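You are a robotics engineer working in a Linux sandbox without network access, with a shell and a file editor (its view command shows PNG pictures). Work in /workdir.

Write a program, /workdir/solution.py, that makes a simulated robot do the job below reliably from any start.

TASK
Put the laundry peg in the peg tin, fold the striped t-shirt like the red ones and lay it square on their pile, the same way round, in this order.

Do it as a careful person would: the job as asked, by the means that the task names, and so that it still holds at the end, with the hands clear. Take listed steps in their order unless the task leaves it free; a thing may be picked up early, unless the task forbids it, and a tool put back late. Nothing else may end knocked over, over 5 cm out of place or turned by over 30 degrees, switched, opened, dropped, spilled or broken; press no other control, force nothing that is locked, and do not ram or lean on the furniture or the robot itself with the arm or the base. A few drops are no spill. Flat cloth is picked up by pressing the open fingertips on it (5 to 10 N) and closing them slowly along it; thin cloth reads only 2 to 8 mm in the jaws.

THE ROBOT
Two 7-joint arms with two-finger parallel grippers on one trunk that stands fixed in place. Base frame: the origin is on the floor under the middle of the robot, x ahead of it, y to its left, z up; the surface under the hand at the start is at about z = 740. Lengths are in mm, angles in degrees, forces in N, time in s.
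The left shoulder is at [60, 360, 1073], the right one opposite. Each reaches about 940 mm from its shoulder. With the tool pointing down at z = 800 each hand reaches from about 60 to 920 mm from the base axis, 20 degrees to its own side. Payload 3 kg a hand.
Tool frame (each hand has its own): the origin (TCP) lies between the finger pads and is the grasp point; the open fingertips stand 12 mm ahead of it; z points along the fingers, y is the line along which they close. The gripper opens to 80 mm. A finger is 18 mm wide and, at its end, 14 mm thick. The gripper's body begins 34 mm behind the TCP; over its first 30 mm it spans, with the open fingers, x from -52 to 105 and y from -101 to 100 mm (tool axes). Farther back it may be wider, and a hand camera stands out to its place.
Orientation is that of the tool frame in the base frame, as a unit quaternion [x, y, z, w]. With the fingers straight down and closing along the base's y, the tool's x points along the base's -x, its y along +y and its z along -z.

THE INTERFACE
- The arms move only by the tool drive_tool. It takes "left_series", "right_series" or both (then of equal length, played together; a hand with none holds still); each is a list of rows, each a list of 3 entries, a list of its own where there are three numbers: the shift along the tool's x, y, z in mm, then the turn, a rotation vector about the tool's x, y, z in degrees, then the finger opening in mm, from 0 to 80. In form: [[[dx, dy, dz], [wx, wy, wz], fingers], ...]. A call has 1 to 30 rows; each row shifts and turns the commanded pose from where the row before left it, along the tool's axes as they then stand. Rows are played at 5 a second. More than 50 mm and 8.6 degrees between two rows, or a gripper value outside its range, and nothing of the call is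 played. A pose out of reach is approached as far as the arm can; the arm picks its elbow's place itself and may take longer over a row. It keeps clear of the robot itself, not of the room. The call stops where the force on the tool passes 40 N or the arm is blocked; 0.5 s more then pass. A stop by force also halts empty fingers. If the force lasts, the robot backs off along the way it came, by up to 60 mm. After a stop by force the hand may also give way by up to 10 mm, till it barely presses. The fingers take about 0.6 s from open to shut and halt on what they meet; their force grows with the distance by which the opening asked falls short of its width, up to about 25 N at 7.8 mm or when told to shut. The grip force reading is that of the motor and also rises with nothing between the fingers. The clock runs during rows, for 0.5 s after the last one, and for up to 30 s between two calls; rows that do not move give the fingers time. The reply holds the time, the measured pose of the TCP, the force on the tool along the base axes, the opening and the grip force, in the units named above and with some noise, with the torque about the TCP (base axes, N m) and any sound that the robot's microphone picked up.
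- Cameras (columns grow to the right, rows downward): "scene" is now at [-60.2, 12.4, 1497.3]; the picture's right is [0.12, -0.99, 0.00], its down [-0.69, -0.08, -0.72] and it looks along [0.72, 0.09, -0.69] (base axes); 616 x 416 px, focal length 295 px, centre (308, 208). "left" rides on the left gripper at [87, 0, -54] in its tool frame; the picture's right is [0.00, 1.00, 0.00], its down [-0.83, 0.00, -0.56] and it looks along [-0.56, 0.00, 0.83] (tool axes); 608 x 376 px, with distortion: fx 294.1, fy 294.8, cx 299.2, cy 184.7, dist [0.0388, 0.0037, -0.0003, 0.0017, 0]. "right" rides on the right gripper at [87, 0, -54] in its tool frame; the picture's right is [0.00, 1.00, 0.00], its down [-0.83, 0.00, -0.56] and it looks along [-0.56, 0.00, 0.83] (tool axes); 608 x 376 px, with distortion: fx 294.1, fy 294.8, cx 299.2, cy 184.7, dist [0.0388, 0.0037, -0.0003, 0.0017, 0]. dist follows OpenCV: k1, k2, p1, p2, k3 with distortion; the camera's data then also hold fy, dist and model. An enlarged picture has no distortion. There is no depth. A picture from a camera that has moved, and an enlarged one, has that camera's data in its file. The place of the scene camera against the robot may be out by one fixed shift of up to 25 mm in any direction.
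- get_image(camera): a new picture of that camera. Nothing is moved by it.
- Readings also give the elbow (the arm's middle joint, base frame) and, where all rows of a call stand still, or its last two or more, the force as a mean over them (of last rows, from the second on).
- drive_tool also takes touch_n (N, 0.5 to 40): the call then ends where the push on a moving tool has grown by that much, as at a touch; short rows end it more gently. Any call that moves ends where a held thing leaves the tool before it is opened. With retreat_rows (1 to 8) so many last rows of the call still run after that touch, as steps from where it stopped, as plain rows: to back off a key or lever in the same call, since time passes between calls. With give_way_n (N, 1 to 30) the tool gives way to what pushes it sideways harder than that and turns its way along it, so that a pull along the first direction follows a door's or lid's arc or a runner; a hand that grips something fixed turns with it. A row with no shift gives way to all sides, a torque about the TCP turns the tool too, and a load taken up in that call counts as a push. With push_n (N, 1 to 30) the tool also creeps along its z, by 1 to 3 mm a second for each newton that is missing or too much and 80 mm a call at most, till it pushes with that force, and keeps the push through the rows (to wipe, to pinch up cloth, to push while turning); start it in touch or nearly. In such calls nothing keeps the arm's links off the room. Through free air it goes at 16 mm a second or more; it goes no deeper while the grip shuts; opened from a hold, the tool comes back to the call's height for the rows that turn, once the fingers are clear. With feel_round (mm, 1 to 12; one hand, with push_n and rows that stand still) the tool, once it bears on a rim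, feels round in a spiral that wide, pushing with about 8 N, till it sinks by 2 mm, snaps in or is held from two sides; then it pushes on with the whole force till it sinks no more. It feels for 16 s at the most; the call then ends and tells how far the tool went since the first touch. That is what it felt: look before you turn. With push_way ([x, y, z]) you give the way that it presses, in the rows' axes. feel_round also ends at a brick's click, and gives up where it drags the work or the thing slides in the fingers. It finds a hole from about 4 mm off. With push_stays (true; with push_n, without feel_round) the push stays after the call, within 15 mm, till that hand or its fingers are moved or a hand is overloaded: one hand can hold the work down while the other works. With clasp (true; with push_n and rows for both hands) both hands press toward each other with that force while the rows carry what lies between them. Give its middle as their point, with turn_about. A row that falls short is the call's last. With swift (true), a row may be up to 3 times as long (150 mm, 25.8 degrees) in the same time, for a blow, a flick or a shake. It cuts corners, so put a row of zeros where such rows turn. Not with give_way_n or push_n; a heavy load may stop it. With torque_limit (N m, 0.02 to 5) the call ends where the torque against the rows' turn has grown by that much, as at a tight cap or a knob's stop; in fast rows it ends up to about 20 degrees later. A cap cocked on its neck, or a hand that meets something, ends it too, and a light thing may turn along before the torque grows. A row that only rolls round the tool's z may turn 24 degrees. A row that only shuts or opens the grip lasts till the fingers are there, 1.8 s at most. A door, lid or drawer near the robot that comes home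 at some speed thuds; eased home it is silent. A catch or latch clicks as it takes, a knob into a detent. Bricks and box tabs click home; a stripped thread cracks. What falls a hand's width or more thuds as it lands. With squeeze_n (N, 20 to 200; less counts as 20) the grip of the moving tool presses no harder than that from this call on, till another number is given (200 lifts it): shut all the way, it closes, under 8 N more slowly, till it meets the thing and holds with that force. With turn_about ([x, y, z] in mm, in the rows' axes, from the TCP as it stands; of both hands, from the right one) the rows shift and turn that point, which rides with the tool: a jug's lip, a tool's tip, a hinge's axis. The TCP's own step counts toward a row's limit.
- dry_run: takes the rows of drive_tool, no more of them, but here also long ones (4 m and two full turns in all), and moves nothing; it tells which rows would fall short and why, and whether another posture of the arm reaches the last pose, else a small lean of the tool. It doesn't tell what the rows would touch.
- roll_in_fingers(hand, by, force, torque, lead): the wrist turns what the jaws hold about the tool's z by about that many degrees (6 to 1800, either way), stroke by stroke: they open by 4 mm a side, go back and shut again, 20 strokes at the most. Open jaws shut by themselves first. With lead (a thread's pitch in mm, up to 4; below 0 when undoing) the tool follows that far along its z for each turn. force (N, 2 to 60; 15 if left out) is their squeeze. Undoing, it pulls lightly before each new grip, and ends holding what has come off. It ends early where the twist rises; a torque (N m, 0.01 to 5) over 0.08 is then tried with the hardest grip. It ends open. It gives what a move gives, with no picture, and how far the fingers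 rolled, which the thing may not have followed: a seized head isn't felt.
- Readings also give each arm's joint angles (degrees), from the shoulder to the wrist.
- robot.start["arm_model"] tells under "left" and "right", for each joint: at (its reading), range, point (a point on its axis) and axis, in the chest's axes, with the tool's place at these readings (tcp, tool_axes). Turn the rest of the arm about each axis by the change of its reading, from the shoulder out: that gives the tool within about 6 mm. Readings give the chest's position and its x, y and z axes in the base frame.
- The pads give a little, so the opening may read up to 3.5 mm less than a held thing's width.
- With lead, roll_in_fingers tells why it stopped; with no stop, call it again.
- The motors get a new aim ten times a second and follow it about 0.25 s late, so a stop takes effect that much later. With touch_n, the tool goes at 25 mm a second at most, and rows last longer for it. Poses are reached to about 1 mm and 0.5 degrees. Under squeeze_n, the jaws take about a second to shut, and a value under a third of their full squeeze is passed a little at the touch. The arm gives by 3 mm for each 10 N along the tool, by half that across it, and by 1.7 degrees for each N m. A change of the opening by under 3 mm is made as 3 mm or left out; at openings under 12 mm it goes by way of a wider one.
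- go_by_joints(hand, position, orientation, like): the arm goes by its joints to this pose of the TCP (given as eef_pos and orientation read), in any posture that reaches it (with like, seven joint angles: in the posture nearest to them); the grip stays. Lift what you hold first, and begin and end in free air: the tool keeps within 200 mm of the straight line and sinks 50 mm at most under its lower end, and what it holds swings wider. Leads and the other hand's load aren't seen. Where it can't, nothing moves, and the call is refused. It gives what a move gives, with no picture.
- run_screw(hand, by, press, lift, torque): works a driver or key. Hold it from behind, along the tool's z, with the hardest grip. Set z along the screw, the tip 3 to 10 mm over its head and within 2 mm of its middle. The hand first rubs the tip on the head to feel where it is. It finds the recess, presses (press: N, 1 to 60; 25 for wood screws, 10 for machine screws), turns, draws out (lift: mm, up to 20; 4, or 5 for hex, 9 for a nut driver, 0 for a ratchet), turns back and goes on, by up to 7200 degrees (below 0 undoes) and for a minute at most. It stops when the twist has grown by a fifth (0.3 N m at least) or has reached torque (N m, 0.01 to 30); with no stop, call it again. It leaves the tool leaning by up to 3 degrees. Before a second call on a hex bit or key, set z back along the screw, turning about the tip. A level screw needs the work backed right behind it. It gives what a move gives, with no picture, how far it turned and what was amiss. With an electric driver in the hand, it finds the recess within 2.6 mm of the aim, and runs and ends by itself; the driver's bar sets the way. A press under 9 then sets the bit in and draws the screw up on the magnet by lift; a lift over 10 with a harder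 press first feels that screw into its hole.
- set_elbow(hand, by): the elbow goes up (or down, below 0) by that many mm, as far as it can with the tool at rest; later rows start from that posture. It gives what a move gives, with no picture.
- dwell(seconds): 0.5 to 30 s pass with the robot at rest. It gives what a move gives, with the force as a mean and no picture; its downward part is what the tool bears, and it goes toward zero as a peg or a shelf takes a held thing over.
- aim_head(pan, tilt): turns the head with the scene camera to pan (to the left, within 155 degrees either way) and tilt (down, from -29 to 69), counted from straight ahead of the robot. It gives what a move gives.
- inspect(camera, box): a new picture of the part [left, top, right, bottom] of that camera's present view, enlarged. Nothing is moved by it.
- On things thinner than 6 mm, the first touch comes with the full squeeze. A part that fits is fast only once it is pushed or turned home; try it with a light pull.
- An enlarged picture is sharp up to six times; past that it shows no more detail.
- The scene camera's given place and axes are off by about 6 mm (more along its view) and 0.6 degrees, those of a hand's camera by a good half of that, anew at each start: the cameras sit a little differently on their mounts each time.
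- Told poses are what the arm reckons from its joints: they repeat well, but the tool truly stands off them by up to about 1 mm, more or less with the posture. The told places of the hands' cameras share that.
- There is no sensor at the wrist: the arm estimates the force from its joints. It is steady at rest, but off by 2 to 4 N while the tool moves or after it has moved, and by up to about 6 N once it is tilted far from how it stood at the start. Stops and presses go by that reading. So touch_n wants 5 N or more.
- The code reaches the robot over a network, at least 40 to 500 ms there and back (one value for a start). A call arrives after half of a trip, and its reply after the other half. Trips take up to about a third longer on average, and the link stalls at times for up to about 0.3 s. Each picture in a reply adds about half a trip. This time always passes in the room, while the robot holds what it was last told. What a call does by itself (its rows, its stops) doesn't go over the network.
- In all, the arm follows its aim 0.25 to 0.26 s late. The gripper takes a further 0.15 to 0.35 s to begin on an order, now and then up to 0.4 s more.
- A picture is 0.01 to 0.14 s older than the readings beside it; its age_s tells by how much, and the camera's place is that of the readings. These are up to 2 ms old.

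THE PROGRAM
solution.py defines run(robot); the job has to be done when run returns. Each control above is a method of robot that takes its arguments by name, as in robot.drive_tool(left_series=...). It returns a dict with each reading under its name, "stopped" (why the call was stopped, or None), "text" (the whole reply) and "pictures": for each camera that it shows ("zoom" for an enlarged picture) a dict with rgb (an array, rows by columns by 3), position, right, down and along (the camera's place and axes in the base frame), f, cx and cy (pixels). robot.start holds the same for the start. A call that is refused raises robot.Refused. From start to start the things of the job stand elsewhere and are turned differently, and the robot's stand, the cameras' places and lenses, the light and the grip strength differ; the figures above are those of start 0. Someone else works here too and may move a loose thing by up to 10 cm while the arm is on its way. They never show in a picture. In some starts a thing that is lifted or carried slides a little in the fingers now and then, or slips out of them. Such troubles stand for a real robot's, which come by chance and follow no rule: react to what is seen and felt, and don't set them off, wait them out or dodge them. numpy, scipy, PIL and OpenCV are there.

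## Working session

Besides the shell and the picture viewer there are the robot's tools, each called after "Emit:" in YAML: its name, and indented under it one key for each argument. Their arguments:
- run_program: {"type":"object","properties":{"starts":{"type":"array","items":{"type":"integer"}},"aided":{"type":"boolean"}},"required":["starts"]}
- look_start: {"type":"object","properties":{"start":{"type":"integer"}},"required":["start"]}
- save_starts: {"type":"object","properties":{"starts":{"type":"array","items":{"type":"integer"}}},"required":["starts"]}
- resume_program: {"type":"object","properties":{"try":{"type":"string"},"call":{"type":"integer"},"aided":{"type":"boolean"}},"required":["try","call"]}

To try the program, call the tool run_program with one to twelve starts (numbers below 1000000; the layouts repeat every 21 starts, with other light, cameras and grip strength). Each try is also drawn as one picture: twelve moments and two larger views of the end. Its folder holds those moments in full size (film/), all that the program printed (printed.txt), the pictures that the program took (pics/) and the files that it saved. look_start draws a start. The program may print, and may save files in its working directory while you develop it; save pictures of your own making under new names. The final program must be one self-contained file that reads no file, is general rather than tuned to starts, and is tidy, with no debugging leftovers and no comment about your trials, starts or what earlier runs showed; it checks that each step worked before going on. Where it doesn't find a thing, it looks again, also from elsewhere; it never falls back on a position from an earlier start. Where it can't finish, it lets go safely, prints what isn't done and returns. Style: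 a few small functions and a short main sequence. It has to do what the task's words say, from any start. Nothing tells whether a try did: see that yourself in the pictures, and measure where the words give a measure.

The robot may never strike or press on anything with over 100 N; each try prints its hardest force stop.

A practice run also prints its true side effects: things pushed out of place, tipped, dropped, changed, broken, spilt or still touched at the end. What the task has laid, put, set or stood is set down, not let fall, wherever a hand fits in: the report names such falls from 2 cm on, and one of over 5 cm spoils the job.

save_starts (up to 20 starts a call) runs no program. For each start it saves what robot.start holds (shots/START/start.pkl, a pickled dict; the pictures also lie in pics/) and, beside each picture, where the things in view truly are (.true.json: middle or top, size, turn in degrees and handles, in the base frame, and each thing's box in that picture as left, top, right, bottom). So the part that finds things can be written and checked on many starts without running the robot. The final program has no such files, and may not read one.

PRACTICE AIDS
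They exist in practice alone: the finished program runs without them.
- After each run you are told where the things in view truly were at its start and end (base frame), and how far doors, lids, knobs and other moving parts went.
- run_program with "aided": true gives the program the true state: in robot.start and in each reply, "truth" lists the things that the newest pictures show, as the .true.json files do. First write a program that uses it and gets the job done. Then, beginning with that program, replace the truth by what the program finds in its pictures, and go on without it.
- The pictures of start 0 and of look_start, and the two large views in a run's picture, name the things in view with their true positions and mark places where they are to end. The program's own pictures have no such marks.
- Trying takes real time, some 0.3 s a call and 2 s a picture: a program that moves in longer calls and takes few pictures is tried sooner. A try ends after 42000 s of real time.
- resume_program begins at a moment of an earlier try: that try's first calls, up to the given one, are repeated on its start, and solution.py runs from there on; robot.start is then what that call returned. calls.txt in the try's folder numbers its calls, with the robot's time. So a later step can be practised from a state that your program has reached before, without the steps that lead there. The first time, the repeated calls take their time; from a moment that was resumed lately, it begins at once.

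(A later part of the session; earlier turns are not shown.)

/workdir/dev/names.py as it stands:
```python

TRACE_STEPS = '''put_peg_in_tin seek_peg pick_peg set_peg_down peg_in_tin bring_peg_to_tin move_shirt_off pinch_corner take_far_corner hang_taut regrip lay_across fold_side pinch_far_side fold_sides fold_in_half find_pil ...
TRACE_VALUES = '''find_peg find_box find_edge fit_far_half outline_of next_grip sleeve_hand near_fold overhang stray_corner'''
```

```bash
cd /workdir; cat src/d_job.py
```

```text
# ---------------------------------------------------------------- the table

class Table:
    """Where things are: the near edge, the tin, the pile and the free stretch between them."""

    def __init__(self, arms):
        park(arms)
        view = survey(arms)
        self.tin, self.pile = find_box(view, view.blue, 125, 85), find_box(view, view.red, *FOLDED)
        if self.tin is None or self.pile is None:
            raise Trouble('the tin or the pile is not in view')
        self.edge = find_edge(view) + 35
        self.middle = self.free_middle()
        self.edge = find_edge(look_down(arms, self))

    def free_middle(self, wish=0.0):
        """The y nearest to the one wished for that leaves room for the shirt on both sides."""
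        lean = np.radians(self.pile.angle)
        low = self.pile.centre[1] + 115 * abs(np.sin(lean)) + 95 * abs(np.cos(lean)) + 225
        high = self.tin.centre[1] - 45 - 228
        return float(np.clip(wish, low, high)) if low < high else (low + high) / 2

    @property
    def near_hand(self):
        return 'left' if self.middle > 0 else 'right'


def park(arms):
    aims = {hand: in_air(hand, [380, 520 * SIDE[hand], 1100], 0, 80) for hand in SIDE}
    arms.travel(aims)
    for hand, aim in aims.items():
        arms.unwind(hand, aim)


def aside(table, hand, opening=80):
    return in_air(hand, [470, np.clip(table.middle + 450 * SIDE[hand], -520, 520), 1020], -45 * SIDE[hand], opening)


def survey(arms):
    picture = arms.scene([[x, y, TABLE] for x in (470, 1050) for y in (-760, 620)])
    return View(picture, (440, -800), (1080, 620), TABLE + 15, 2.5)


def look_at(arms, hand, spot, height, level, yaw=0.0, half=(220, 240), others=None):
    arms.travel({hand: looking_at(hand, spot, height, yaw), **(others or {})})
    return View(arms.picture(hand), np.subtract(spot, half), np.add(spot, half), level, 2.0 if height > 260 else 1.5)


def look_down(arms, table, height=530, level=TABLE + 5):
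    """The whole free stretch from above."""
    hand = table.near_hand
    return look_at(arms, hand, (table.edge + 0.32 * height, table.middle), height, level, half=(0.6 * height, 400),
                   others={OTHER[hand]: aside(table, OTHER[hand])})


def rise(arms, hands, by=110):
    """Let go and take the hands straight up."""
    arms.move({hand: [raised(arms.now(hand), 0, min(80, arms.width(hand) + 28)), raised(arms.now(hand), by)]
               for hand in hands})


def let_go(arms, table):
    """Bring whatever is still held down on the free stretch, and open."""
    held = arms.holding()
    free = [hand for hand in SIDE if hand not in held]
    if free:
        rise(arms, free, 60)
        arms.travel({hand: aside(table, hand) for hand in free})
    if held:
        apart = 110 * (len(held) - 1)
        spots = {hand: [table.edge + 140, table.middle + apart * SIDE[hand]] for hand in held}
        heights = (max(900, arms.now(held[0]).place[2]), TABLE + 60)
        arms.move({hand: [in_air(hand, spots[hand] + [z], -60 * SIDE[hand]) for z in heights] for hand in held})
        rise(arms, held)


# ---------------------------------------------------------------- the peg

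def along(hand, box):
    """The yaw at which the fingers close across the box's length."""
    out = outward(hand, box.centre)
    return out + wrap(box.angle - out, 180)


def seek_peg(arms, table):
    park(arms)
    peg = find_peg(survey(arms)) or find_peg(look_down(arms, table))
    return peg


def pick_peg(arms, table, hand, peg):
    for height in (290, 170):
        view = look_at(arms, hand, peg.centre, height, TABLE + 12, along(hand, peg),
                       others={OTHER[hand]: aside(table, OTHER[hand])})
        peg = find_peg(view)
        if peg is None:
            raise Trouble('the peg is not where it was')
    grasp = in_air(hand, np.append(peg.centre, TABLE + TIPS + 4), along(hand, peg), most=18)
    arms.move({hand: raised(grasp, 28, 46)})
    arms.move({hand: grasp}, touch_n=8)
    arms.carry({hand: [raised(arms.now(hand), 0, 0), raised(grasp, 30)]})


def set_peg_down(arms, hand, spot, floor, yaw):
    aim = in_air(hand, np.append(spot, floor + TIPS + 4), yaw, most=9)
    arms.carry({hand: raised(aim, 40)})
    arms.carry({hand: aim}, touch_n=6)
    arms.move({hand: [raised(arms.now(hand), 0, arms.width(hand) + 14), raised(aim, 100)]})


def peg_in_tin(arms, table):
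    view = look_at(arms, 'left', table.tin.centre, 220, TABLE + 14, along('left', table.tin))
    tin = find_box(view, view.blue, 125, 85)
    if tin is None:
        return False
    table.tin = tin
    inside = morph(view.hull(view.blue | (np.hypot(view.x - tin.centre[0], view.y - tin.centre[1]) < 45)),
                   cv2.MORPH_ERODE, view.size(12))
    return morph(inside & ~view.blue, cv2.MORPH_OPEN, view.size(6)).sum() * view.res ** 2 > 450


def bring_peg_to_tin(arms, table):
    hand = 'left'
    arms.carry({hand: raised(arms.now(hand), 90)})
    for height in (130, 60):
        yaw = along(hand, table.tin)
        arms.carry({hand: in_air(hand, np.append(table.tin.centre - 0.4 * height * way(yaw), TABLE + 50 + height), yaw)},
                   rest=1)
        view = View(arms.picture(hand), table.tin.centre - 220, table.tin.centre + 220, TABLE + 33, 1.5)
        table.tin = find_box(view, view.blue, 125, 85) or table.tin
    set_peg_down(arms, hand, table.tin.centre, TABLE + 4, along(hand, table.tin))


def put_peg_in_tin(arms, table):
    for _ in range(7):
        try:
            peg = seek_peg(arms, table)
            if peg is None:
                if peg_in_tin(arms, table):
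                    return
                move_shirt_off(arms, table)
            elif np.linalg.norm(peg.centre - shoulder('left')[:2]) < 775:
                pick_peg(arms, table, 'left', peg)
                bring_peg_to_tin(arms, table)
                if peg_in_tin(arms, table):
                    return
            else:
                pick_peg(arms, table, 'right', peg)
                spot = np.array([table.edge + 48, min(table.middle - 60, -40)])
                arms.carry({'right': [raised(arms.now('right'), 60), in_air('right', np.append(spot, 850), -60)]})
                set_peg_down(arms, 'right', spot, TABLE, -60)
        except Trouble as trouble:
            print('peg:', trouble)
            let_go(arms, table)
    raise Trouble('the peg is not in the tin')


def move_shirt_off(arms, table):
    """Draw the shirt aside, to see what lies under it."""
    hand, spot = pinch_corner(arms, table)
    away = [table.edge + 110, spot[1] + (150 if spot[1] < table.middle + 60 else -200)]
    arms.carry({hand: [in_air(hand, place, 0) for place in (np.append(spot, 900), away + [900], away + [800])]})
    rise(arms, [hand])


# ---------------------------------------------------------------- opening the shirt

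def facing(hand):
    """The yaw at which two hands hold a sheet between them, their cameras outward."""
    return -90.0 * SIDE[hand]


def pinch_corner(arms, table):
    """Take the shirt by the corner that sticks out at its near left."""
    view = look_down(arms, table)
    tip = farthest_tip(view.points(view.shirt()), way(120), 36)
    hand = 'right' if np.linalg.norm(tip - shoulder('right')[:2]) < 805 else 'left'
    on_pile = np.linalg.norm(tip - table.pile.centre) < 190
    arms.travel({OTHER[hand]: aside(table, OTHER[hand])})
    arms.pinch({hand: on_table(hand, tip, 30 if hand == 'right' else -60)}, 36, height=65 if on_pile else 20)
    return hand, tip


def take_far_corner(arms, table, keeper):
    """Let the shirt hang from one hand, draw it out on the table, and pinch the trailing corner with the other."""
    hand, side, x = OTHER[keeper], SIDE[keeper], table.edge + 135
    places = [np.append(arms.now(keeper).place[:2], max(arms.now(keeper).place[2], TABLE + 145)),
              [x, table.middle - 60 * side, 1300]]
    arms.carry({keeper: [in_air(keeper, place, facing(keeper)) for place in places], hand: aside(table, hand)}, step=70)
    places = [[x, table.middle - 150 * side, 1270], [x, table.middle + 270 * side, 885]]
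    arms.carry({keeper: [in_air(keeper, place, facing(keeper)) for place in places]})
    view = look_at(arms, hand, (x, table.middle - 50 * side), 340, TABLE + 5, facing(hand), half=(200, 290))
    tip = farthest_tip(view.points(view.shirt()), [0, -side], 30)
    arms.pinch({hand: on_table(hand, tip, facing(hand))}, 32)


def sheet(table, x, height, span):
    return {hand: in_air(hand, [x, table.middle + SIDE[hand] * span / 2, TABLE + height], facing(hand)) for hand in SIDE}


def span_of(arms):
    return np.linalg.norm(arms.now('left').place - arms.now('right').place)


def hang_taut(arms, table):
    """Lift the shirt with both hands, draw it taut and see how it hangs."""
    x, height = table.edge + 150, 475
    aims = sheet(table, x, height, max(span_of(arms) - 5, 270))
    arms.carry({hand: [raised(arms.now(hand), 70), aim] for hand, aim in aims.items()})
    arms.carry(sheet(table, x, height, 560), step=10, touch_n=5)
    span = span_of(arms)
    low, high = (TABLE, table.middle - span / 2 - 100), (TABLE + height - 20, table.middle + span / 2 + 100)
    picture = arms.scene([[x, y, z] for z in (low[0], high[0] + 60) for y in (low[1], high[1])])
    return Hang(View(picture, low, high, x, 2.5, upright=True), arms.now('left').place, span)


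GRIPS = {'hem': np.array([137.0, 18.0]), 'sleeve': np.array([177.0, 343.0])}      # where one side is held
OUTWARD = {'hem': np.array([0.7, -0.7]), 'sleeve': np.array([0.57, 0.82])}
JAW = 28.0                                                                        # the opening for taking an edge


def nearest_grip(own):
    """Which part of the shirt this (u, v) is nearest to, on which side, and how near."""
    side = np.sign(own[0]) or 1.0
    gaps = {part: np.linalg.norm(own * [side, 1] - grip) for part, grip in GRIPS.items()}
    part = min(gaps, key=gaps.get)
    return part, side, gaps[part]


def sleeve_hand(hang):
    """The hand that has the sleeve, if the shirt hangs by a sleeve and the hem corner on the same side."""
    parts, sides, gaps = zip(*map(nearest_grip, hang.ends))
    if parts[0] != parts[1] and sides[0] == sides[1] and max(gaps) < 80:
        return 'left' if parts[0] == 'sleeve' else 'right'
    return None


def next_grip(hang):
    """The hand that keeps its hold, and the free-hanging (s, d) for the other, with the way out of the cloth there."""
    options = []
    ring = 20 * way(np.arange(0, 360, 45)).T
    for keeper, at in (('left', 0), ('right', hang.span)):
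        kept, kept_side, gap = nearest_grip(hang.grips[keeper])
        for part, side in ((part, side) for part in GRIPS for side in (1, -1)):
            place, beyond = (hang.place((GRIPS[part] + mm * OUTWARD[part]) * [side, 1]) for mm in (16, 36))
            if place[1] > 130 and abs(place[0] - at) > 130 and hang.layers(place + ring).max() < 2:
                cost = (gap if kept == 'hem' else 30 + 3 * gap) + 150 * (part == kept or side != kept_side)
                options.append((cost, keeper, place, beyond - place))
    return min(options, key=lambda option: option[0])[1:] if options else None


def regrip(arms, table, hang, keeper, place, out):
    """Lay the hanging part on the table, trailing toward the robot, and move one hand to this place on it."""
    hand, span = OTHER[keeper], hang.span - 25
    x = min(table.edge + max(hang.depth, place[1] + 30), *(farthest_x(h, table.middle + SIDE[h] * span / 2, 860) for h in SIDE))
    start, end = sheet(table, x - hang.depth - 25, hang.depth + 25, span), sheet(table, x, 85, span)
    arms.carry({h: [start[h], end[h]] for h in SIDE})
    rise(arms, [hand], 60)
    expected = np.array([x + 45 - place[1], table.middle + span * (0.5 - place[0] / hang.span)])
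    view = look_at(arms, hand, (table.edge + 110, expected[1]), 340, TABLE + 5, facing(hand), half=(190, 260))
    spot = farthest_tip(view.points(view.shirt()), -out[::-1], 34, expected)
    spot[0] = max(spot[0], table.edge + 22)
    arms.pinch({hand: on_table(hand, spot, heading(arms.now(keeper).place[:2] - spot))}, 32)


def change_grip(arms, table, hang):
    """Move one hand to a better place on the shirt, or just let it go if none is in sight."""
    choice = next_grip(hang) if hang.misfit < MISFIT else None
    if choice:
        regrip(arms, table, hang, *choice)
    else:
        keeper = min(SIDE, key=lambda hand: nearest_grip(hang.grips[hand])[2] if hang.misfit < MISFIT else arms.width(hand))
        arms.move({OTHER[keeper]: raised(arms.now(OTHER[keeper]), 0, 40)}, rest=2)


MISFIT = 0.43                      # a picture that is explained worse than this isn't trusted


def hold_one_side(arms, table):
    """Take the shirt up and change grips till it hangs by one side. Returns how it hangs and the number of changes."""
    for changes in range(22):
        held = arms.holding()
        try:
            if not held:
                pinch_corner(arms, table)
            elif len(held) == 1:
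                take_far_corner(arms, table, held[0])
            else:
                hang = hang_taut(arms, table)
                if hang.misfit < MISFIT and sleeve_hand(hang):
                    return hang, changes
                change_grip(arms, table, hang)
        except Slip:
            free_empty_hands(arms)
    raise Trouble('the shirt does not open')


def free_empty_hands(arms):
    empty = [hand for hand in SIDE if not arms.holds(hand)]
    if empty:
        rise(arms, empty, 70)


# ---------------------------------------------------------------- folding

HALF_WIDTH = FOLDED[1] / 2


def fold_over(arms, creases, reaches, height, pose):
    """Carry the held edge over the crease and let go. For each hand: a point of the crease, and the way on from it."""
    def aims(ahead, up, beyond=0, lift=0, opening=None):
        places = {hand: np.append(creases[hand] + ahead * reach + beyond * unit(reach),
                                  TABLE + TIPS + height + up * np.linalg.norm(reach) + lift) for hand, reach in reaches.items()}
        return {hand: aim._replace(opening=opening) for hand, aim in pose(places, up == 0).items()}
    short = -0.8 * height
    gap = 17 + max(map(arms.width, SIDE))
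    arms.carry(in_turn(aims(-0.6, 0.52), aims(0, 0.8), aims(0.55, 0.55), aims(1, 0, short, 4)), step=35)
    arms.move(in_turn(*[aims(1, 0, short, 0, gap)] * 3, aims(1, 0, short + 26), aims(1, 0, short + 34, 100)), step=35)


def in_turn(*aims):
    return {hand: [both[hand] for both in aims] for hand in aims[0]}


def fold_side(arms, lie, grips, side, edges):
    """Fold the held side over, so that the crease lies at these u by the hem and by the collar."""
    inward, turn = -side * lie.axes[0], wrap(lie.angle - 90, 180)
    edges = {hand: np.interp(v, [0, LENGTH], edges) for hand, (_, v) in grips.items()}

    def pose(places, down):
        return {hand: Aim(place, upright(facing(hand) + turn, -14, heading(inward))) if down
                else in_air(hand, place, facing(hand) + turn, most=20) for hand, place in places.items()}
    fold_over(arms, {hand: lie.place([side * edges[hand], v]) for hand, (_, v) in grips.items()},
              {hand: (u - edges[hand]) * inward for hand, (u, _) in grips.items()}, 14, pose)


def lay_across(arms, table, hang, exact):
    """Lay the shirt down toward the robot and fold the side that is held back over it."""
    sleeve = sleeve_hand(hang)
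    side, hem = SIDE[sleeve], OTHER[sleeve]
    u = {hand: GRIPS[part][0] if exact else np.clip(abs(hang.grips[hand][0]), GRIPS[part][0] - 20, CORNERS[part][0] - 20)
         for hand, part in ((hem, 'hem'), (sleeve, 'sleeve'))}
    run = np.sqrt((span_of(arms) - 14) ** 2 - (u[sleeve] - u[hem]) ** 2)
    grips = {hem: (u[hem], GRIPS['hem'][1]), sleeve: (u[sleeve], GRIPS['hem'][1] + run)}
    y = table.free_middle(30 * side - 20) - side * LENGTH / 2
    far = min(farthest_x(hand, y + side * v, 895) for hand, (_, v) in grips.items())
    x = min(table.edge + HALF_WIDTH + 16, far - 240,
            farthest_x(sleeve, y + side * GRIPS['sleeve'][1], 828) - GRIPS['sleeve'][0] - JAW / 2)
    lie, paths = Lie((x, y), 90 * side), {}
    for hand, (u, v) in grips.items():
        end = np.append(lie.place([-lie.far * (u - 6), v]), TABLE + TIPS + 20)
        top = np.array([min(far, x + 285), end[1], TABLE + TIPS + 262 + u])
        paths[hand] = [in_air(hand, place, facing(hand)) for place in (top, top, top, (top + end) / 2, end)]
    arms.carry(paths)
    fold_side(arms, lie, grips, -lie.far, (HALF_WIDTH, HALF_WIDTH))
    return lie


def pinch_far_side(arms, lies):
    """Take the far edge by the sleeve and by the hem. Returns each hand's (u, v)."""
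    sleeve = 'left' if lies['sleeve'].axes[1, 1] > 0 else 'right'
    parts, aims, shifts = {sleeve: 'sleeve', OTHER[sleeve]: 'hem'}, {}, {}
    for hand, part in parts.items():
        lie, (u, v) = lies[part], GRIPS[part]
        aims[hand] = on_table(hand, lie.place([lie.far * (u + JAW / 2), v]), facing(hand) + wrap(lie.angle - 90, 180))
        shifts[hand] = -lie.far * JAW / 2 * lie.axes[0]
    arms.pinch(aims, JAW, shifts=shifts)
    return {hand: GRIPS[part] for hand, part in parts.items()}


def near_fold(view, mask, lie):
    """How far the folded near edge is from the centre line, by the hem and by the collar, and how crooked it is."""
    u, v = (lie.own(view.points(mask)) * [-lie.far, 1]).T
    rows = np.arange(30, 380, 20)
    edge = [u[np.abs(v - row) < 10].max(initial=0) for row in rows]
    line = np.polyfit(rows, edge, 1)
    return np.polyval(line, [0, LENGTH]), np.abs(np.polyval(line, rows) - edge).max()


def fold_sides(arms, table):
    """Turn the shirt over till it lies flat on its front, and fold both sides in. Returns the collar's heading."""
    for _ in range(9):
        hang, changes = hold_one_side(arms, table)
        exact = changes == 0 and max(nearest_grip(own)[2] for own in hang.ends) < 50
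        try:
            guess = lay_across(arms, table, hang, exact)
            view = look_down(arms, table)
            mask = view.shirt()
            lies = {part: corner_lie(view.points(mask), guess, part) for part in CORNERS}
            lie, flat = fit_far_half(view, mask, lies)
            if flat < 0.22:
                continue
            near, crooked = near_fold(view, mask, lie)
            grips = pinch_far_side(arms, lies)
            if exact and hang.front and flat > 0.7 and crooked < 16 and np.abs(near - HALF_WIDTH).max() < 26:
                fold_side(arms, lie, grips, lie.far, 2 * HALF_WIDTH - near + 0.4 * (near.mean() - HALF_WIDTH))
                return lie.angle
        except Slip:
            free_empty_hands(arms)
    raise Trouble('the shirt does not lie flat')


def outline_of(view, mask, angle):
    """The rectangle round the partly folded shirt, whose length runs about this way."""
    points = view.points(mask)
    lie = Lie((0, 0), angle + wrap(box_round(points).angle - angle, 90))
    low, high = np.percentile(lie.own(points), [0.3, 99.7], axis=0)
    return Box(lie.place((low + high) / 2), *(high - low)[::-1], lie.angle)


def pinch_right_end(arms, box, far, inset, opening):
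    """Take both corners of the folded shirt's right end, this far in. Returns where each hand then is."""
    lie = Lie(box.centre, 90 + wrap(box.angle - 90, 180))
    spots = {hand: lie.place([u, inset - box.length / 2]) for hand, u in ((far, APART / 2), (OTHER[far], -APART / 2))}
    shift = opening / 2 * lie.axes[1]
    aims = side_by_side(far, {hand: np.append(spot - shift, TABLE + TIPS) for hand, spot in spots.items()})
    arms.travel({hand: raised(aim._replace(place=aim.place + [0, 130 * SIDE[hand], 0]), 130) for hand, aim in aims.items()})
    arms.pinch(aims, opening, height=22, shifts=dict.fromkeys(SIDE, shift))
    return spots


APART = 150.0                      # how near to each other the hands can work


def fold_in_half(arms, table, angle):
    """Fold the right half of the strip onto the left one. Returns whether the collar half is then on top."""
    view = look_down(arms, table, 480, TABLE + 8)
    strip = outline_of(view, view.shirt(), angle)
    if strip.length < 385 or abs(strip.width - FOLDED[1]) > 32:
        raise Trouble('the sides are not folded neatly')
    park(arms)
    collar_on_top = way(angle)[1] < 0
    inset, opening = (44, 40) if collar_on_top else (25, 32)
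    spots = pinch_right_end(arms, strip, 'right', inset, opening)
    flap = FOLDED[0] + 2 if collar_on_top else strip.length - FOLDED[0] - 2
    reach = (flap - inset) * way(90 + wrap(strip.angle - 90, 180))
    fold_over(arms, {hand: spot + reach for hand, spot in spots.items()}, dict.fromkeys(SIDE, reach), 22,
              lambda places, down: side_by_side('right', places))
    return collar_on_top


# ---------------------------------------------------------------- stacking

def look_at_pile(arms, table, pile, level):
    return look_at(arms, 'right', pile.centre, 400, level, half=(250, 270), others={'left': aside(table, 'left')})


def find_pile(arms, table, guess):
    """The pile's top, with the heading of its collar end as the angle."""
    view = look_at_pile(arms, table, guess, TABLE + 34)
    box = find_box(view, view.footprint(view.red, 24), *FOLDED)
    if box is None:
        raise Trouble('the pile is not in view')
    u, v = Lie(box.centre, box.angle).own(np.stack([view.x, view.y], -1)).transpose(2, 0, 1)
    dark = np.maximum(0, blur(view.light, 7) - blur(view.light, 1))
    collar = [dark[(np.abs(u) < 40) & (np.abs(sign * v - 58) < 24)].mean()
              + 0.02 * np.mean(~view.red[(np.abs(u) < 30) & (np.abs(sign * v - box.length / 2 + 8) < 5)])
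              for sign in (1, -1)]
    return box._replace(angle=wrap(box.angle + 180 * (collar[1] > collar[0])))


INSET, GAPE = 26.0, 42.0           # how far in from its crease the folded shirt is held, and the opening for that
OFFSET = 0.0


def pinch_edge(arms, spot, inward, floor, yaw, opening):
    """Hold one fingertip on the cloth at the spot, and sweep the edge up to it with the other."""
    shift = opening / 2 * inward
    arms.travel({'right': [in_air('right', np.append(spot, floor + 190), turn) for turn in (90, yaw)]})
    arms.pinch({'right': raised(on_table('right', spot - shift, yaw), floor - TABLE)}, opening, height=34, shifts={'right': shift})


def set_edge_down(arms, aim, outward):
    """Open, and brush what stood up between the fingers outward."""
    def beside(mm, up, opening=None):
        return Aim(aim.place + np.append(mm * outward, up), aim.turn, opening)
    arms.move({'right': [beside(0, -2, 18 + arms.width('right'))] * 3 + [beside(20, 4), beside(34, 90)]}, step=35)


def lift_folded(arms, packet, floor, face_up):
    """Lift the folded shirt by its crease; packet.angle points from there to the open end."""
    grip = Lie(packet.centre, packet.angle).place([OFFSET if face_up else -OFFSET, INSET - packet.length / 2])
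    yaw, ahead = packet.angle + (90 if face_up else -90), unit(packet.centre - grip)
    pinch_edge(arms, grip, way(packet.angle), floor, yaw, GAPE)
    arms.carry({'right': [in_air('right', np.append(grip + run * ahead, floor + up), yaw)
                          for run, up in ((10, 70), (50, 150), (80, 290))]}, step=30)
    return yaw


def lay_folded(arms, pile, length, yaw):
    """Let the open end trail on the pile's collar end, and draw the crease down to the other end."""
    grip = Lie(pile.centre, pile.angle).place([OFFSET, INSET - 6 - length / 2])
    ahead, hang = unit(pile.centre - grip), np.hypot(length - INSET, 1.8 * OFFSET)
    most = max(run for run in range(0, 300, 5) if np.linalg.norm(grip + run * ahead - shoulder('right')[:2]) < 918)

    def aim(run, up):
        return in_air('right', np.append(grip + min(run, most) * ahead, PILE_TOP + TIPS + up), pile.angle + 90)
    halfway = np.append((arms.now('right').place[:2] + grip) / 2 + 40 * ahead, PILE_TOP + hang + 70)
    arms.carry({'right': [in_air('right', halfway, (yaw + pile.angle + 90) / 2), aim(hang + 45, hang + 40)]}, step=35, rest=4)
    peek(arms, 'right')
    arms.carry({'right': [aim(hang + 35, hang + 10), aim(hang - 10, hang - 25), aim(hang / 2, hang / 2 - 8), aim(35, 38), aim(0, 18)]},
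               step=24)
    set_edge_down(arms, aim(0, 18), -way(pile.angle))


def peek(arms, hand):
    pass


def find_laid(arms, table, pile):
    view = look_at_pile(arms, table, pile, PILE_TOP + 14)
    mask = view.footprint(view.shirt(), 12)
    return outline_of(view, mask, pile.angle), Lie(pile.centre, pile.angle).own(view.points(mask))


def stray_corner(own):
    """The corner of the crease that is farther from its place on the pile: how far, where it is and where it belongs."""
    options = []
    for side in (1, -1):
        tip, goal = farthest_tip(own, [side, -0.5], 36), np.array([side * (HALF_WIDTH - 16), 16 - FOLDED[0] / 2])
        options.append((np.linalg.norm(tip - goal), tip, goal))
    return max(options, key=lambda option: option[0])


def draw_corner(arms, pile, tip, goal):
    """Pinch a corner of the crease and draw it to the pile's corner."""
    lie = Lie(pile.centre, pile.angle)
    out = unit(np.sign(goal)) @ lie.axes
    yaw = 90 + wrap(heading(out), 180)
    pinch_edge(arms, lie.place(tip), -out, PILE_TOP, yaw, 36)
    path = [in_air('right', np.append(spot, PILE_TOP + TIPS + up), yaw) for spot, up in
            ((lie.place(tip), 34), (lie.place(goal) - 10 * out, 36), (lie.place(goal) + 6 * out, 16))]
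    arms.carry({'right': path}, step=20)
    set_edge_down(arms, path[-1], out)


def overhang(packet, pile):
    """The most by which an edge of the folded shirt is off the pile's."""
    signs = np.array([(1, 1), (1, -1), (-1, 1), (-1, -1)]) / 2
    corners = Lie(packet.centre, packet.angle).place(signs * [packet.width, packet.length])
    return np.abs(Lie(pile.centre, pile.angle).own(corners) - signs * FOLDED[::-1]).max()


def lay_on_pile(arms, table, face_up):
    view = look_down(arms, table, 400, TABLE + 16)
    packet = outline_of(view, view.shirt(), 90)
    if abs(packet.length - FOLDED[0]) > 45 or abs(packet.width - FOLDED[1]) > 45:
        raise Trouble('the shirt is not folded neatly')
    pile = table.pile = find_pile(arms, table, table.pile)
    lay_folded(arms, pile, packet.length, lift_folded(arms, packet, TABLE, face_up))
    for _ in range(3):
        packet, own = find_laid(arms, table, pile)
        overhang(packet, pile)
        off, tip, goal = stray_corner(own)
        if off < 20:
            return
        draw_corner(arms, pile, tip, goal)
    find_laid(arms, table, pile)


def fold_and_stack(arms, table):
    for _ in range(ATTEMPTS):
        try:
            return lay_on_pile(arms, table, fold_in_half(arms, table, fold_sides(arms, table)))
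        except Trouble as trouble:
            print('shirt:', trouble)
            let_go(arms, table)
    raise Trouble('the shirt is not folded on the pile')


ATTEMPTS = 4


def run(robot):
    arms = Arms(robot)
    try:
        table = Table(arms)
        put_peg_in_tin(arms, table)
        table.middle = table.free_middle()
        fold_and_stack(arms, table)
    except Trouble as trouble:
        print('Not done:', trouble)
    park(arms)
```

```bash
cd /workdir; cat src/b_see.py
```

```text
# ---------------------------------------------------------------- seeing

def project(picture, points):
    d = np.asarray(points, float) - picture['position']
    depth = np.maximum(d @ picture['along'], 1.0)
    x, y = d @ picture['right'] / depth, d @ picture['down'] / depth
    if 'dist' in picture:
        k1, k2, p1, p2, _ = picture['dist']
        r2 = x * x + y * y
        gain = 1 + k1 * r2 + k2 * r2 * r2
        x, y = (x * gain + 2 * p1 * x * y + p2 * (r2 + 2 * x * x),
                y * gain + p1 * (r2 + 2 * y * y) + 2 * p2 * x * y)
    return picture['cx'] + picture['f'] * x, picture['cy'] + picture.get('fy', picture['f']) * y


def disc(size):
    return cv2.getStructuringElement(cv2.MORPH_ELLIPSE, (size, size))


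def morph(mask, how, size):
    return cv2.morphologyEx(mask.astype(np.uint8), how, disc(size)) > 0


def blur(image, sigma):
    return cv2.GaussianBlur(image.astype(np.float32), (0, 0), sigma)


class View:
    """A picture redrawn on a level plane (or on an upright one, with x as the height), and its colours."""

    def __init__(self, picture, low, high, level, res=2.0, upright=False):
        self.low, self.res, self.level, self.eye = np.array(low, float), res, level, np.array(picture['position'])
        self.x, self.y = np.meshgrid(np.arange(low[0], high[0], res), np.arange(low[1], high[1], res), indexing='ij')
        plane = [self.x, self.y, np.full_like(self.x, level)]
        col, row = project(picture, np.stack(plane[::-1] if upright else plane, -1))
        rows, cols = picture['rgb'].shape[:2]
        self.seen = (col > 1) & (col < cols - 2) & (row > 1) & (row < rows - 2)
        if 'dist' in picture:
            self.seen &= (row < 258) | (np.abs(col - 300) < 70)       # the open fingers hide the rest
        self.rgb = cv2.remap(picture['rgb'], col.astype(np.float32), row.astype(np.float32), cv2.INTER_LINEAR)
        bright = np.log(blur(self.rgb, 1.2 / res) + 4)
        red, blue = bright[..., 0] - bright[..., 1], bright[..., 2] - bright[..., 1]
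        wood = self.seen & (blue < -0.3) & (red < 0.33)
        if wood.sum() < 200:
            raise Trouble('the table is not in view')
        red, blue = red - np.median(red[wood]), blue - np.median(blue[wood])
        self.light = bright[..., 1]
        self.table = self.seen & (blue < 0.12) & (np.abs(red) < 0.12)
        self.top = self.seen if upright else self.seen & self.hull(morph(self.table, cv2.MORPH_OPEN, self.size(24)))
        self.cloth = self.top & (blue > 0.29) & (red < 0.06) & (red > -0.42)
        self.red = self.top & (blue > 0.2) & (red > 0.3)
        self.blue = self.top & (blue > 0.5) & (red < -0.42)
        self.beige = self.top & (blue > 0.14) & (blue < 0.42) & (red > -0.07) & (red < 0.13)

    def hull(self, mask):
        corners = [cv2.findNonZero(blob.astype(np.uint8)) for blob in self.blobs(mask, 6000)]
        if not corners:
            raise Trouble('the table is not in view')
        return cv2.fillConvexPoly(np.zeros(mask.shape, np.uint8), cv2.convexHull(np.vstack(corners)), 1) > 0

    def points(self, mask):
        return np.stack([self.x[mask], self.y[mask]], -1)

    def pixels(self, points):
        return (np.asarray(points) - self.low) / self.res

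    def at(self, image, points):
        index = np.clip(np.rint(self.pixels(points)).astype(int), 0, np.array(image.shape[:2]) - 1)
        return image[index[..., 0], index[..., 1]]

    def footprint(self, mask, below):
        """What is left of a thick thing's mask without its sides, which reach this far below the view's level."""
        gain = (self.eye[2] - self.level) / (self.eye[2] - self.level + below)
        return mask & self.at(mask, self.eye[:2] + gain * (np.stack([self.x, self.y], -1) - self.eye[:2]))

    def size(self, mm):
        return int(mm / self.res) // 2 * 2 + 1

    def blobs(self, mask, least):
        """The mask's connected parts of at least this area, the largest first, with their holes filled."""
        contours, _ = cv2.findContours(mask.astype(np.uint8), cv2.RETR_EXTERNAL, cv2.CHAIN_APPROX_SIMPLE)
        contours = sorted(contours, key=cv2.contourArea, reverse=True)
        return [cv2.drawContours(np.zeros(mask.shape, np.uint8), [c], -1, 1, -1) > 0
                for c in contours if cv2.contourArea(c) * self.res ** 2 >= least]

    def shirt(self, allowed=True):
        mask = self.cloth & allowed & ~morph(self.blue, cv2.MORPH_DILATE, self.size(8))
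        mask = morph(morph(mask, cv2.MORPH_CLOSE, self.size(6)), cv2.MORPH_OPEN, self.size(10))
        stripes = np.abs(self.stripes(mask)) > 0.5
        found = [b for b in self.blobs(mask, 1500) if (b & stripes).sum() > 0.15 * b.sum()]
        if not found:
            raise Trouble('the striped t-shirt is not in view')
        return found[0]

    def stripes(self, mask):
        """Per pixel a complex number: 0 on plain cloth, else of size 1 at twice the heading across the stripes."""
        inner = morph(mask, cv2.MORPH_ERODE, self.size(10))
        along_x, along_y = np.gradient(blur(self.light, 2 / self.res), self.res)
        twice = inner * (along_x + 1j * along_y) ** 2
        sigma = 9 / self.res
        mean = (blur(twice.real, sigma) + 1j * blur(twice.imag, sigma)) / (blur(inner, sigma) + 0.05)
        return mask * mean / np.maximum(np.abs(mean), 0.0008)


Box = namedtuple('Box', 'centre length width angle')


def box_round(points):
    """The smallest rectangle round the points; angle is the heading of its long side."""
    centre, (a, b), angle = cv2.minAreaRect(points.astype(np.float32))
    return Box(np.array(centre), max(a, b), min(a, b), wrap(angle if a >= b else angle + 90, 180))


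def find_peg(view):
    others = morph(view.cloth & ~view.beige, cv2.MORPH_OPEN, view.size(14)) | view.red | view.blue
    mask = view.beige & ~morph(others, cv2.MORPH_DILATE, view.size(8))
    mask = morph(morph(mask, cv2.MORPH_CLOSE, view.size(7)), cv2.MORPH_OPEN, view.size(7))
    for blob in view.blobs(mask, 400):
        box = box_round(view.points(blob))
        rim = morph(blob, cv2.MORPH_DILATE, view.size(24)) & ~morph(blob, cv2.MORPH_DILATE, view.size(10))
        if 55 < box.length < 115 and box.width < 42 and view.table[rim & view.top].mean() > 0.5:
            return box
    return None


def find_box(view, mask, length, width):
    """The patch of this colour that has about this size."""
    for blob in view.blobs(morph(mask, cv2.MORPH_CLOSE, view.size(8)), 0.5 * length * width):
        box = box_round(view.points(blob))
        if box.length < length + 90 and box.width < width + 90:
            return box
    return None


def find_edge(view):
    """How far ahead the table begins."""
    return float(np.percentile([view.x[column.argmax(), 0] for column in view.top.T if column.any()], 30))


class Lie:
    """How the flat shirt lies: where its hem's middle is and which way its collar points."""

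    def __init__(self, origin, angle):
        self.origin, self.angle = np.array(origin, float), angle
        self.axes = np.array([way(angle - 90), way(angle)])
        self.far = 1.0 if self.axes[0, 0] > 0 else -1.0       # the sign of u on the side away from the robot

    def place(self, own):
        return self.origin + np.asarray(own, float) @ self.axes

    def own(self, points):
        return (np.asarray(points) - self.origin) @ self.axes.T


def along_outline(corners, step=6.0):
    """Points along a chain of corners, and the unit normals there."""
    points, normals = [], []
    for a, b in zip(corners, corners[1:]):
        a, b = np.array(a, float), np.array(b, float)
        for share in np.arange(step / 2, np.linalg.norm(b - a), step):
            points.append(a + share * unit(b - a))
            normals.append(unit([b[1] - a[1], a[0] - b[0]]))
    return np.array(points), np.array(normals)


def rim_of(view, mask):
    """The mask's outline, where it is really seen against something else."""
    hidden = morph(~view.top, cv2.MORPH_DILATE, 5)
    return mask & ~morph(mask, cv2.MORPH_ERODE, 3) & ~hidden


def distance_to(view, mask):
    return cv2.distanceTransform((~mask).astype(np.uint8), cv2.DIST_L2, 3) * view.res


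def corner_lie(points, lie, part):
    """How the shirt lies, judging by its far hem corner or sleeve tip alone; lie is a rough guess."""
    out = POINTING[part] * [lie.far, 1] @ lie.axes
    tip = points[np.argmax(points @ out)]
    inner = points[np.linalg.norm(points - tip, axis=1) < 70].mean(0)
    angle = lie.angle + np.clip(wrap(heading(tip - inner) - heading(out)), -25, 25)
    return Lie(tip + 3 * out - Lie((0, 0), angle).place(CORNERS[part] * [lie.far, 1]), angle)


def fit_far_half(view, mask, lies):
    """How the far half lies as a whole, and how much of its outline is where it then should be."""
    far = lies['hem'].far
    own = np.array([corner * [far, 1] for corner in CORNERS.values()])
    seen = np.array([lies[part].place(corner) for part, corner in zip(CORNERS, own)])
    angle = 90 + heading(seen[1] - seen[0]) - heading(own[1] - own[0])
    lie = Lie(seen.mean(0) - Lie((0, 0), angle).place(own.mean(0)), wrap(angle))
    outline = lie.place(along_outline(HALF_OUTLINE[:-1])[0] * [far, 1])
    return lie, np.mean(view.at(distance_to(view, rim_of(view, mask)), outline) < 14)


def shows_heart(view, mask):
    return any(blob.sum() * view.res ** 2 < 2500 for blob in view.blobs(view.red & mask, 100))


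def farthest_tip(points, direction, inset=40, near=None):
    """A place to pinch just inside the part that reaches farthest in this direction, near a given place if any."""
    reach = points @ unit(direction)
    if near is not None:
        gaps = points - near
        reach -= 0.008 * (gaps @ way(heading(direction) + 90)) ** 2 + 999 * (np.linalg.norm(gaps, axis=1) > 110)
    return points[np.linalg.norm(points - points[np.argmax(reach)], axis=1) < inset].mean(0)


def pattern_at(own):
    """What the shirt has at these (u, v): 0 nothing, 1 stripes, 2 plain cloth."""
    pattern = cv2.fillPoly(np.zeros((400, 400), np.uint8), [np.rint(OUTLINE[:, ::-1] / 5 + 200).astype(np.int32)], 1)
    index = np.clip(np.rint(own / 5 + 200).astype(int), 0, 399)
    return pattern[index[..., 0], index[..., 1]] * (1 + (own[..., 1] > YOKE))


class Hang:
    """The shirt as it hangs taut between the hands, doubled over the line from one grip to the other.

    Places on it are (s, d): s from the left hand toward the right one, d down from that line.
    """

    def __init__(self, view, left, span):
        mask, self.span = view.shirt(), span
        self.grid = np.stack(np.meshgrid(np.arange(10, span, 14.0), np.arange(40, 450, 14.0)), -1).reshape(-1, 2)
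        pixels = left[[2, 1]] - self.grid[:, ::-1]
        self.stripes = view.at(view.stripes(mask), pixels)
        self.filled = view.at(mask, pixels)
        sure = view.at(view.hull(morph(view.table, cv2.MORPH_OPEN, view.size(24))), pixels)
        self.seen = self.filled & (sure | (np.abs(self.stripes) > 0.6))      # plain cloth looks like the wall
        self.front = shows_heart(view, mask)
        rim, normals = along_outline(np.vstack([OUTLINE, OUTLINE[:1]]), 25)
        spots = np.vstack([rim - 12 * normals, (rim - 55 * normals)[::2]])
        pairs = np.array([(a, b) for a in spots[spots[:, 0] > 0] for b in spots])
        nudges = (np.indices((3, 3, 3, 3)).reshape(4, -1).T - 1).reshape(-1, 2, 2)
        for step in (12, 6, 0):
            pairs = pairs[np.abs(np.linalg.norm(pairs[:, 0] - pairs[:, 1], axis=1) - min(0.93 * span, 490)) < 35]
            misfits = self.misfits(pairs)
            pairs = (pairs[np.argsort(misfits)[:5], None] + step * nudges).reshape(-1, 2, 2)
        self.misfit, self.ends = misfits.min(), pairs[0]
        self.grips = dict(zip(SIDE, self.ends))
        self.depth = self.grid[self.seen, 1].max()

    def own(self, ends, places, side):
        """The (u, v) that hang at these places, on one side of the line."""
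        start, run = ends[..., 0, None, :], ends[..., 1, None, :] - ends[..., 0, None, :]
        across = side * run[..., ::-1] * [1, -1] * self.span / (run ** 2).sum(-1, keepdims=True)
        return start + places[:, :1] / self.span * run + places[:, 1:] * across

    def misfits(self, pairs):
        """For each pair of grips, the share of the picture that it doesn't explain."""
        kinds, costs = [], []
        for side in (1, -1):
            kinds.append(pattern_at(self.own(pairs, self.grid, side)))
            run = (pairs[:, 1] - pairs[:, 0]) @ [-side, 1j]
            expected = (kinds[-1] == 1) * (run / np.abs(run))[:, None] ** 2
            costs.append(np.where(self.filled, 0.5 * np.abs(self.stripes - expected), 0.7))
        totals = [np.where(kinds[a] > 0, costs[a], np.where(kinds[b] > 0, costs[b], self.seen)).sum(1)
                  for a, b in ((0, 1), (1, 0))]
        return np.minimum(*totals) / max(self.seen.sum(), 1)

    def place(self, own):
        run = self.ends[1] - self.ends[0]
        across, along = Lie(self.ends[0], heading(run)).own(own)
        stretch = self.span / np.linalg.norm(run)
        return np.array([along * stretch, abs(across) / stretch])

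    def layers(self, places):
        return sum((pattern_at(self.own(self.ends, places, side)) > 0).astype(int) for side in (1, -1))
```

```bash
cd /workdir; cat dev/x.py dev/wrap.py dev/build.sh; ls runs | tail -30; ls runs/019_*30* ; nproc; free -g
```

```text
import os
LIMIT = 340
ATTEMPTS = 3
_N = int(os.getcwd().split('start')[-1].split('_')[0]) if 'start' in os.getcwd() else 0
OFFSET = [0.0, -45.0, 0.0][_N % 3]
def snap(arms, corners, name):
    cv2.imwrite(f"v{_S['n']:02d}z_{name}{_S['calls']}.png", arms.scene(corners)['rgb'][..., ::-1])
def peek(arms, hand):
    p = arms.now(hand).place
    snap(arms, [p + [0, y, z] for y in (-220, 220) for z in (-340, 40)], 'peek')
_fold_side = fold_side
def fold_side(arms, lie, grips, side, edges):
    if side != lie.far: snap(arms, [np.append(lie.place([u, v]), TABLE) for u in (-250, 250) for v in (-30, 470)], 'laid')
    _fold_side(arms, lie, grips, side, edges)
_fold_in_half = fold_in_half
def fold_in_half(*a):
    global LIMIT
    LIMIT = 390
    return _fold_in_half(*a)
RESHUT = _N % 4 != 0


# ================= development logging =================
import os, time, pickle, functools, traceback
_LOG = open('log.txt', 'w'); _T0 = time.time(); _S = {'n': 0, 'calls': 0, 't': 0.0, 'truth': None, 'depth': 0}
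START = int(os.getcwd().split('start')[-1].split('_')[0]) if 'start' in os.getcwd() else 0
class TimeUp(BaseException): pass
def _f(x):
    if isinstance(x, (Arms, Table, View)): return '.'
    if isinstance(x, Hang): return f'Hang(span {x.span:.0f} mis {x.misfit:.2f} {x.ends.round().astype(int).tolist()} depth {x.depth:.0f} front {x.front})'
    if isinstance(x, Lie): return f'Lie({_f(x.origin)},{x.angle:.1f})'
    if isinstance(x, Aim): return f'Aim({_f(x.place)})'
    if isinstance(x, np.ndarray): return str(np.round(x.astype(float), 1).tolist()) if x.size < 9 else '[..]'
    if isinstance(x, (float, np.floating)): return f'{x:.2f}'
    if isinstance(x, (tuple, list)): return '(' + ','.join(map(_f, x)) + ')'
    if isinstance(x, dict): return '{' + ','.join(f'{k[0]}:{_f(v)}' for k, v in x.items()) + '}'
    return str(x)
def log(*a): print('  ' * _S['depth'] + ' '.join(map(_f, a)), file=_LOG, flush=True)
_call = Arms.call
def _logged_call(self, control, **kw):
    if _S['t'] > globals().get('LIMIT', 1e9): raise TimeUp()
    r = _call(self, control, **kw); _S['calls'] += 1; _S['t'] = r.get('time_s', _S['t'])
    if control in ('get_image', 'inspect'):
        _S['truth'] = r.get('truth'); _S['pic'] = next(iter(r['pictures'].values()))
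        for t in r.get('truth') or []:
            if t['name'].startswith('striped'): log('  truth', t['centre'], t.get('own_corners'), 'neck', t.get('neck'), 'open', t.get('lies_open'), 'top', t.get('top_z'), {k + ' ': v for k, v in t.items() if k not in ('name', 'centre', 'own_corners', 'neck', 'lies_open', 'top_z', 'box')})
    else:
        hs = [h for h in SIDE if h + '_series' in kw]
        log(f"#{_S['calls']} t{r['time_s']} r{time.time() - _T0:.0f}", *[k for k in kw if 'series' not in k], *[f"{h[0].upper()}{np.round(r[h + '_eef_pos']).astype(int).tolist()} F{np.round(r[h + '_contact_force']).astype(int).tolist()} w{r[h + '_width']} g{r[h + '_grasp_force']:.0f} q{np.round(r[h + '_joint angles']).astype(int).tolist()}".replace(', ', ',') for h in hs], r['stopped'] or '')
    return r
Arms.call = _logged_call
_vinit = View.__init__
def _logged_view(self, picture, *a, **k):
    _S['n'] += 1; self.n = _S['n']; name = f"v{_S['n']:02d}_{_S.get('where', '')}"; self.name = name
    pickle.dump((picture, a, k, _S['truth']), open(name + '.pkl', 'wb')); log('  view', name)
    _vinit(self, picture, *a, **k)
    cv2.imwrite(name + '.png', self.rgb[::-1, ::-1, ::-1])
View.__init__ = _logged_view
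def _traced(name, where=True):
    fn = globals()[name]
    @functools.wraps(fn)
    def g(*a, **k):
        old = _S.get('where', '')
        if where: log('>', name, *a); _S['where'] = name; _S['depth'] += 1
        try: r = fn(*a, **k)
        except Trouble as e: log('! ', name, e); raise
        finally:
            if where: _S['depth'] -= 1; _S['where'] = old
        if r is not None: log('<', name, r)
        return r
    globals()[name] = g
for _n in TRACE_STEPS.split():
    if _n in globals(): _traced(_n)
for _n in TRACE_VALUES.split():
    if _n in globals(): _traced(_n, False)
_run = run
def run(robot):
    try: (globals().get('dev_run') or _run)(robot)
    except TimeUp: log('TIME UP'); print('TIME UP')
    except Exception: log(traceback.format_exc()); print(traceback.format_exc()[-600:])
    print('sim time', _S['t'])
#!/bin/bash
# usage: build.sh [final | extra.py]
cd /workdir
if [ "$1" = final ]; then cat src/[a-z]_*.py > solution.py; else cat src/[a-z]_*.py dev/names.py $1 dev/wrap.py > solution.py; fi
python3 -m py_compile solution.py
017_start2
017_start3
017_start4
017_start6
017_start7
017_start9
018_start0
018_start1
018_start10
018_start11
018_start14
018_start15
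018_start17
018_start20
018_start3
018_start5
018_start8
018_start9
019_start21
019_start22
019_start23
019_start24
019_start25
019_start28
019_start30
019_start31
019_start32
019_start34
019_start36
019_start37
calls.txt
film
film.png
log.txt
pics
printed.txt
solution.py
v01_.pkl
v01_.png
v02_.pkl
v02_.png
v03_seek_peg.pkl
v03_seek_peg.png
v04_pick_peg.pkl
v04_pick_peg.png
v05_pick_peg.pkl
v05_pick_peg.png
v06_seek_peg.pkl
v06_seek_peg.png
v07_pick_peg.pkl
v07_pick_peg.png
v08_pick_peg.pkl
v08_pick_peg.png
v09_bring_peg_to_tin.pkl
v09_bring_peg_to_tin.png
v10_bring_peg_to_tin.pkl
v10_bring_peg_to_tin.png
v11_peg_in_tin.pkl
v11_peg_in_tin.png
v12_pinch_corner.pkl
v12_pinch_corner.png
v13_take_far_corner.pkl
v13_take_far_corner.png
v14_hang_taut.pkl
v14_hang_taut.png
v15_regrip.pkl
v15_regrip.png
v16_take_far_corner.pkl
v16_take_far_corner.png
v17_hang_taut.pkl
v17_hang_taut.png
v18_take_far_corner.pkl
v18_take_far_corner.png
v19_hang_taut.pkl
v19_hang_taut.png
v20_take_far_corner.pkl
v20_take_far_corner.png
v21_hang_taut.pkl
v21_hang_taut.png
v22_take_far_corner.pkl
v22_take_far_corner.png
v23_hang_taut.pkl
v23_hang_taut.png
v24_regrip.pkl
v24_regrip.png
v25_hang_taut.pkl
v25_hang_taut.png
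v25z_laid111.png
v26_fold_sides.pkl
v26_fold_sides.png
v27_hang_taut.pkl
v27_hang_taut.png
v27z_laid122.png
v28_fold_sides.pkl
v28_fold_sides.png
v29_hang_taut.pkl
v29_hang_taut.png
v29z_laid133.png
v30_fold_sides.pkl
v30_fold_sides.png
v31_hang_taut.pkl
v31_hang_taut.png
v31z_laid144.png
v32_fold_sides.pkl
v32_fold_sides.png
v33_fold_in_half.pkl
v33_fold_in_half.png
v34_lay_on_pile.pkl
v34_lay_on_pile.png
v35_find_pile.pkl
v35_find_pile.png
v35z_peek170.png
v36_find_laid.pkl
v36_find_laid.png
v37_pinch_corner.pkl
v37_pinch_corner.png
2
               total        used        free      shared  buff/cache   available
Mem:               3           0           3           0           0           3
Swap:              0           0           0
```

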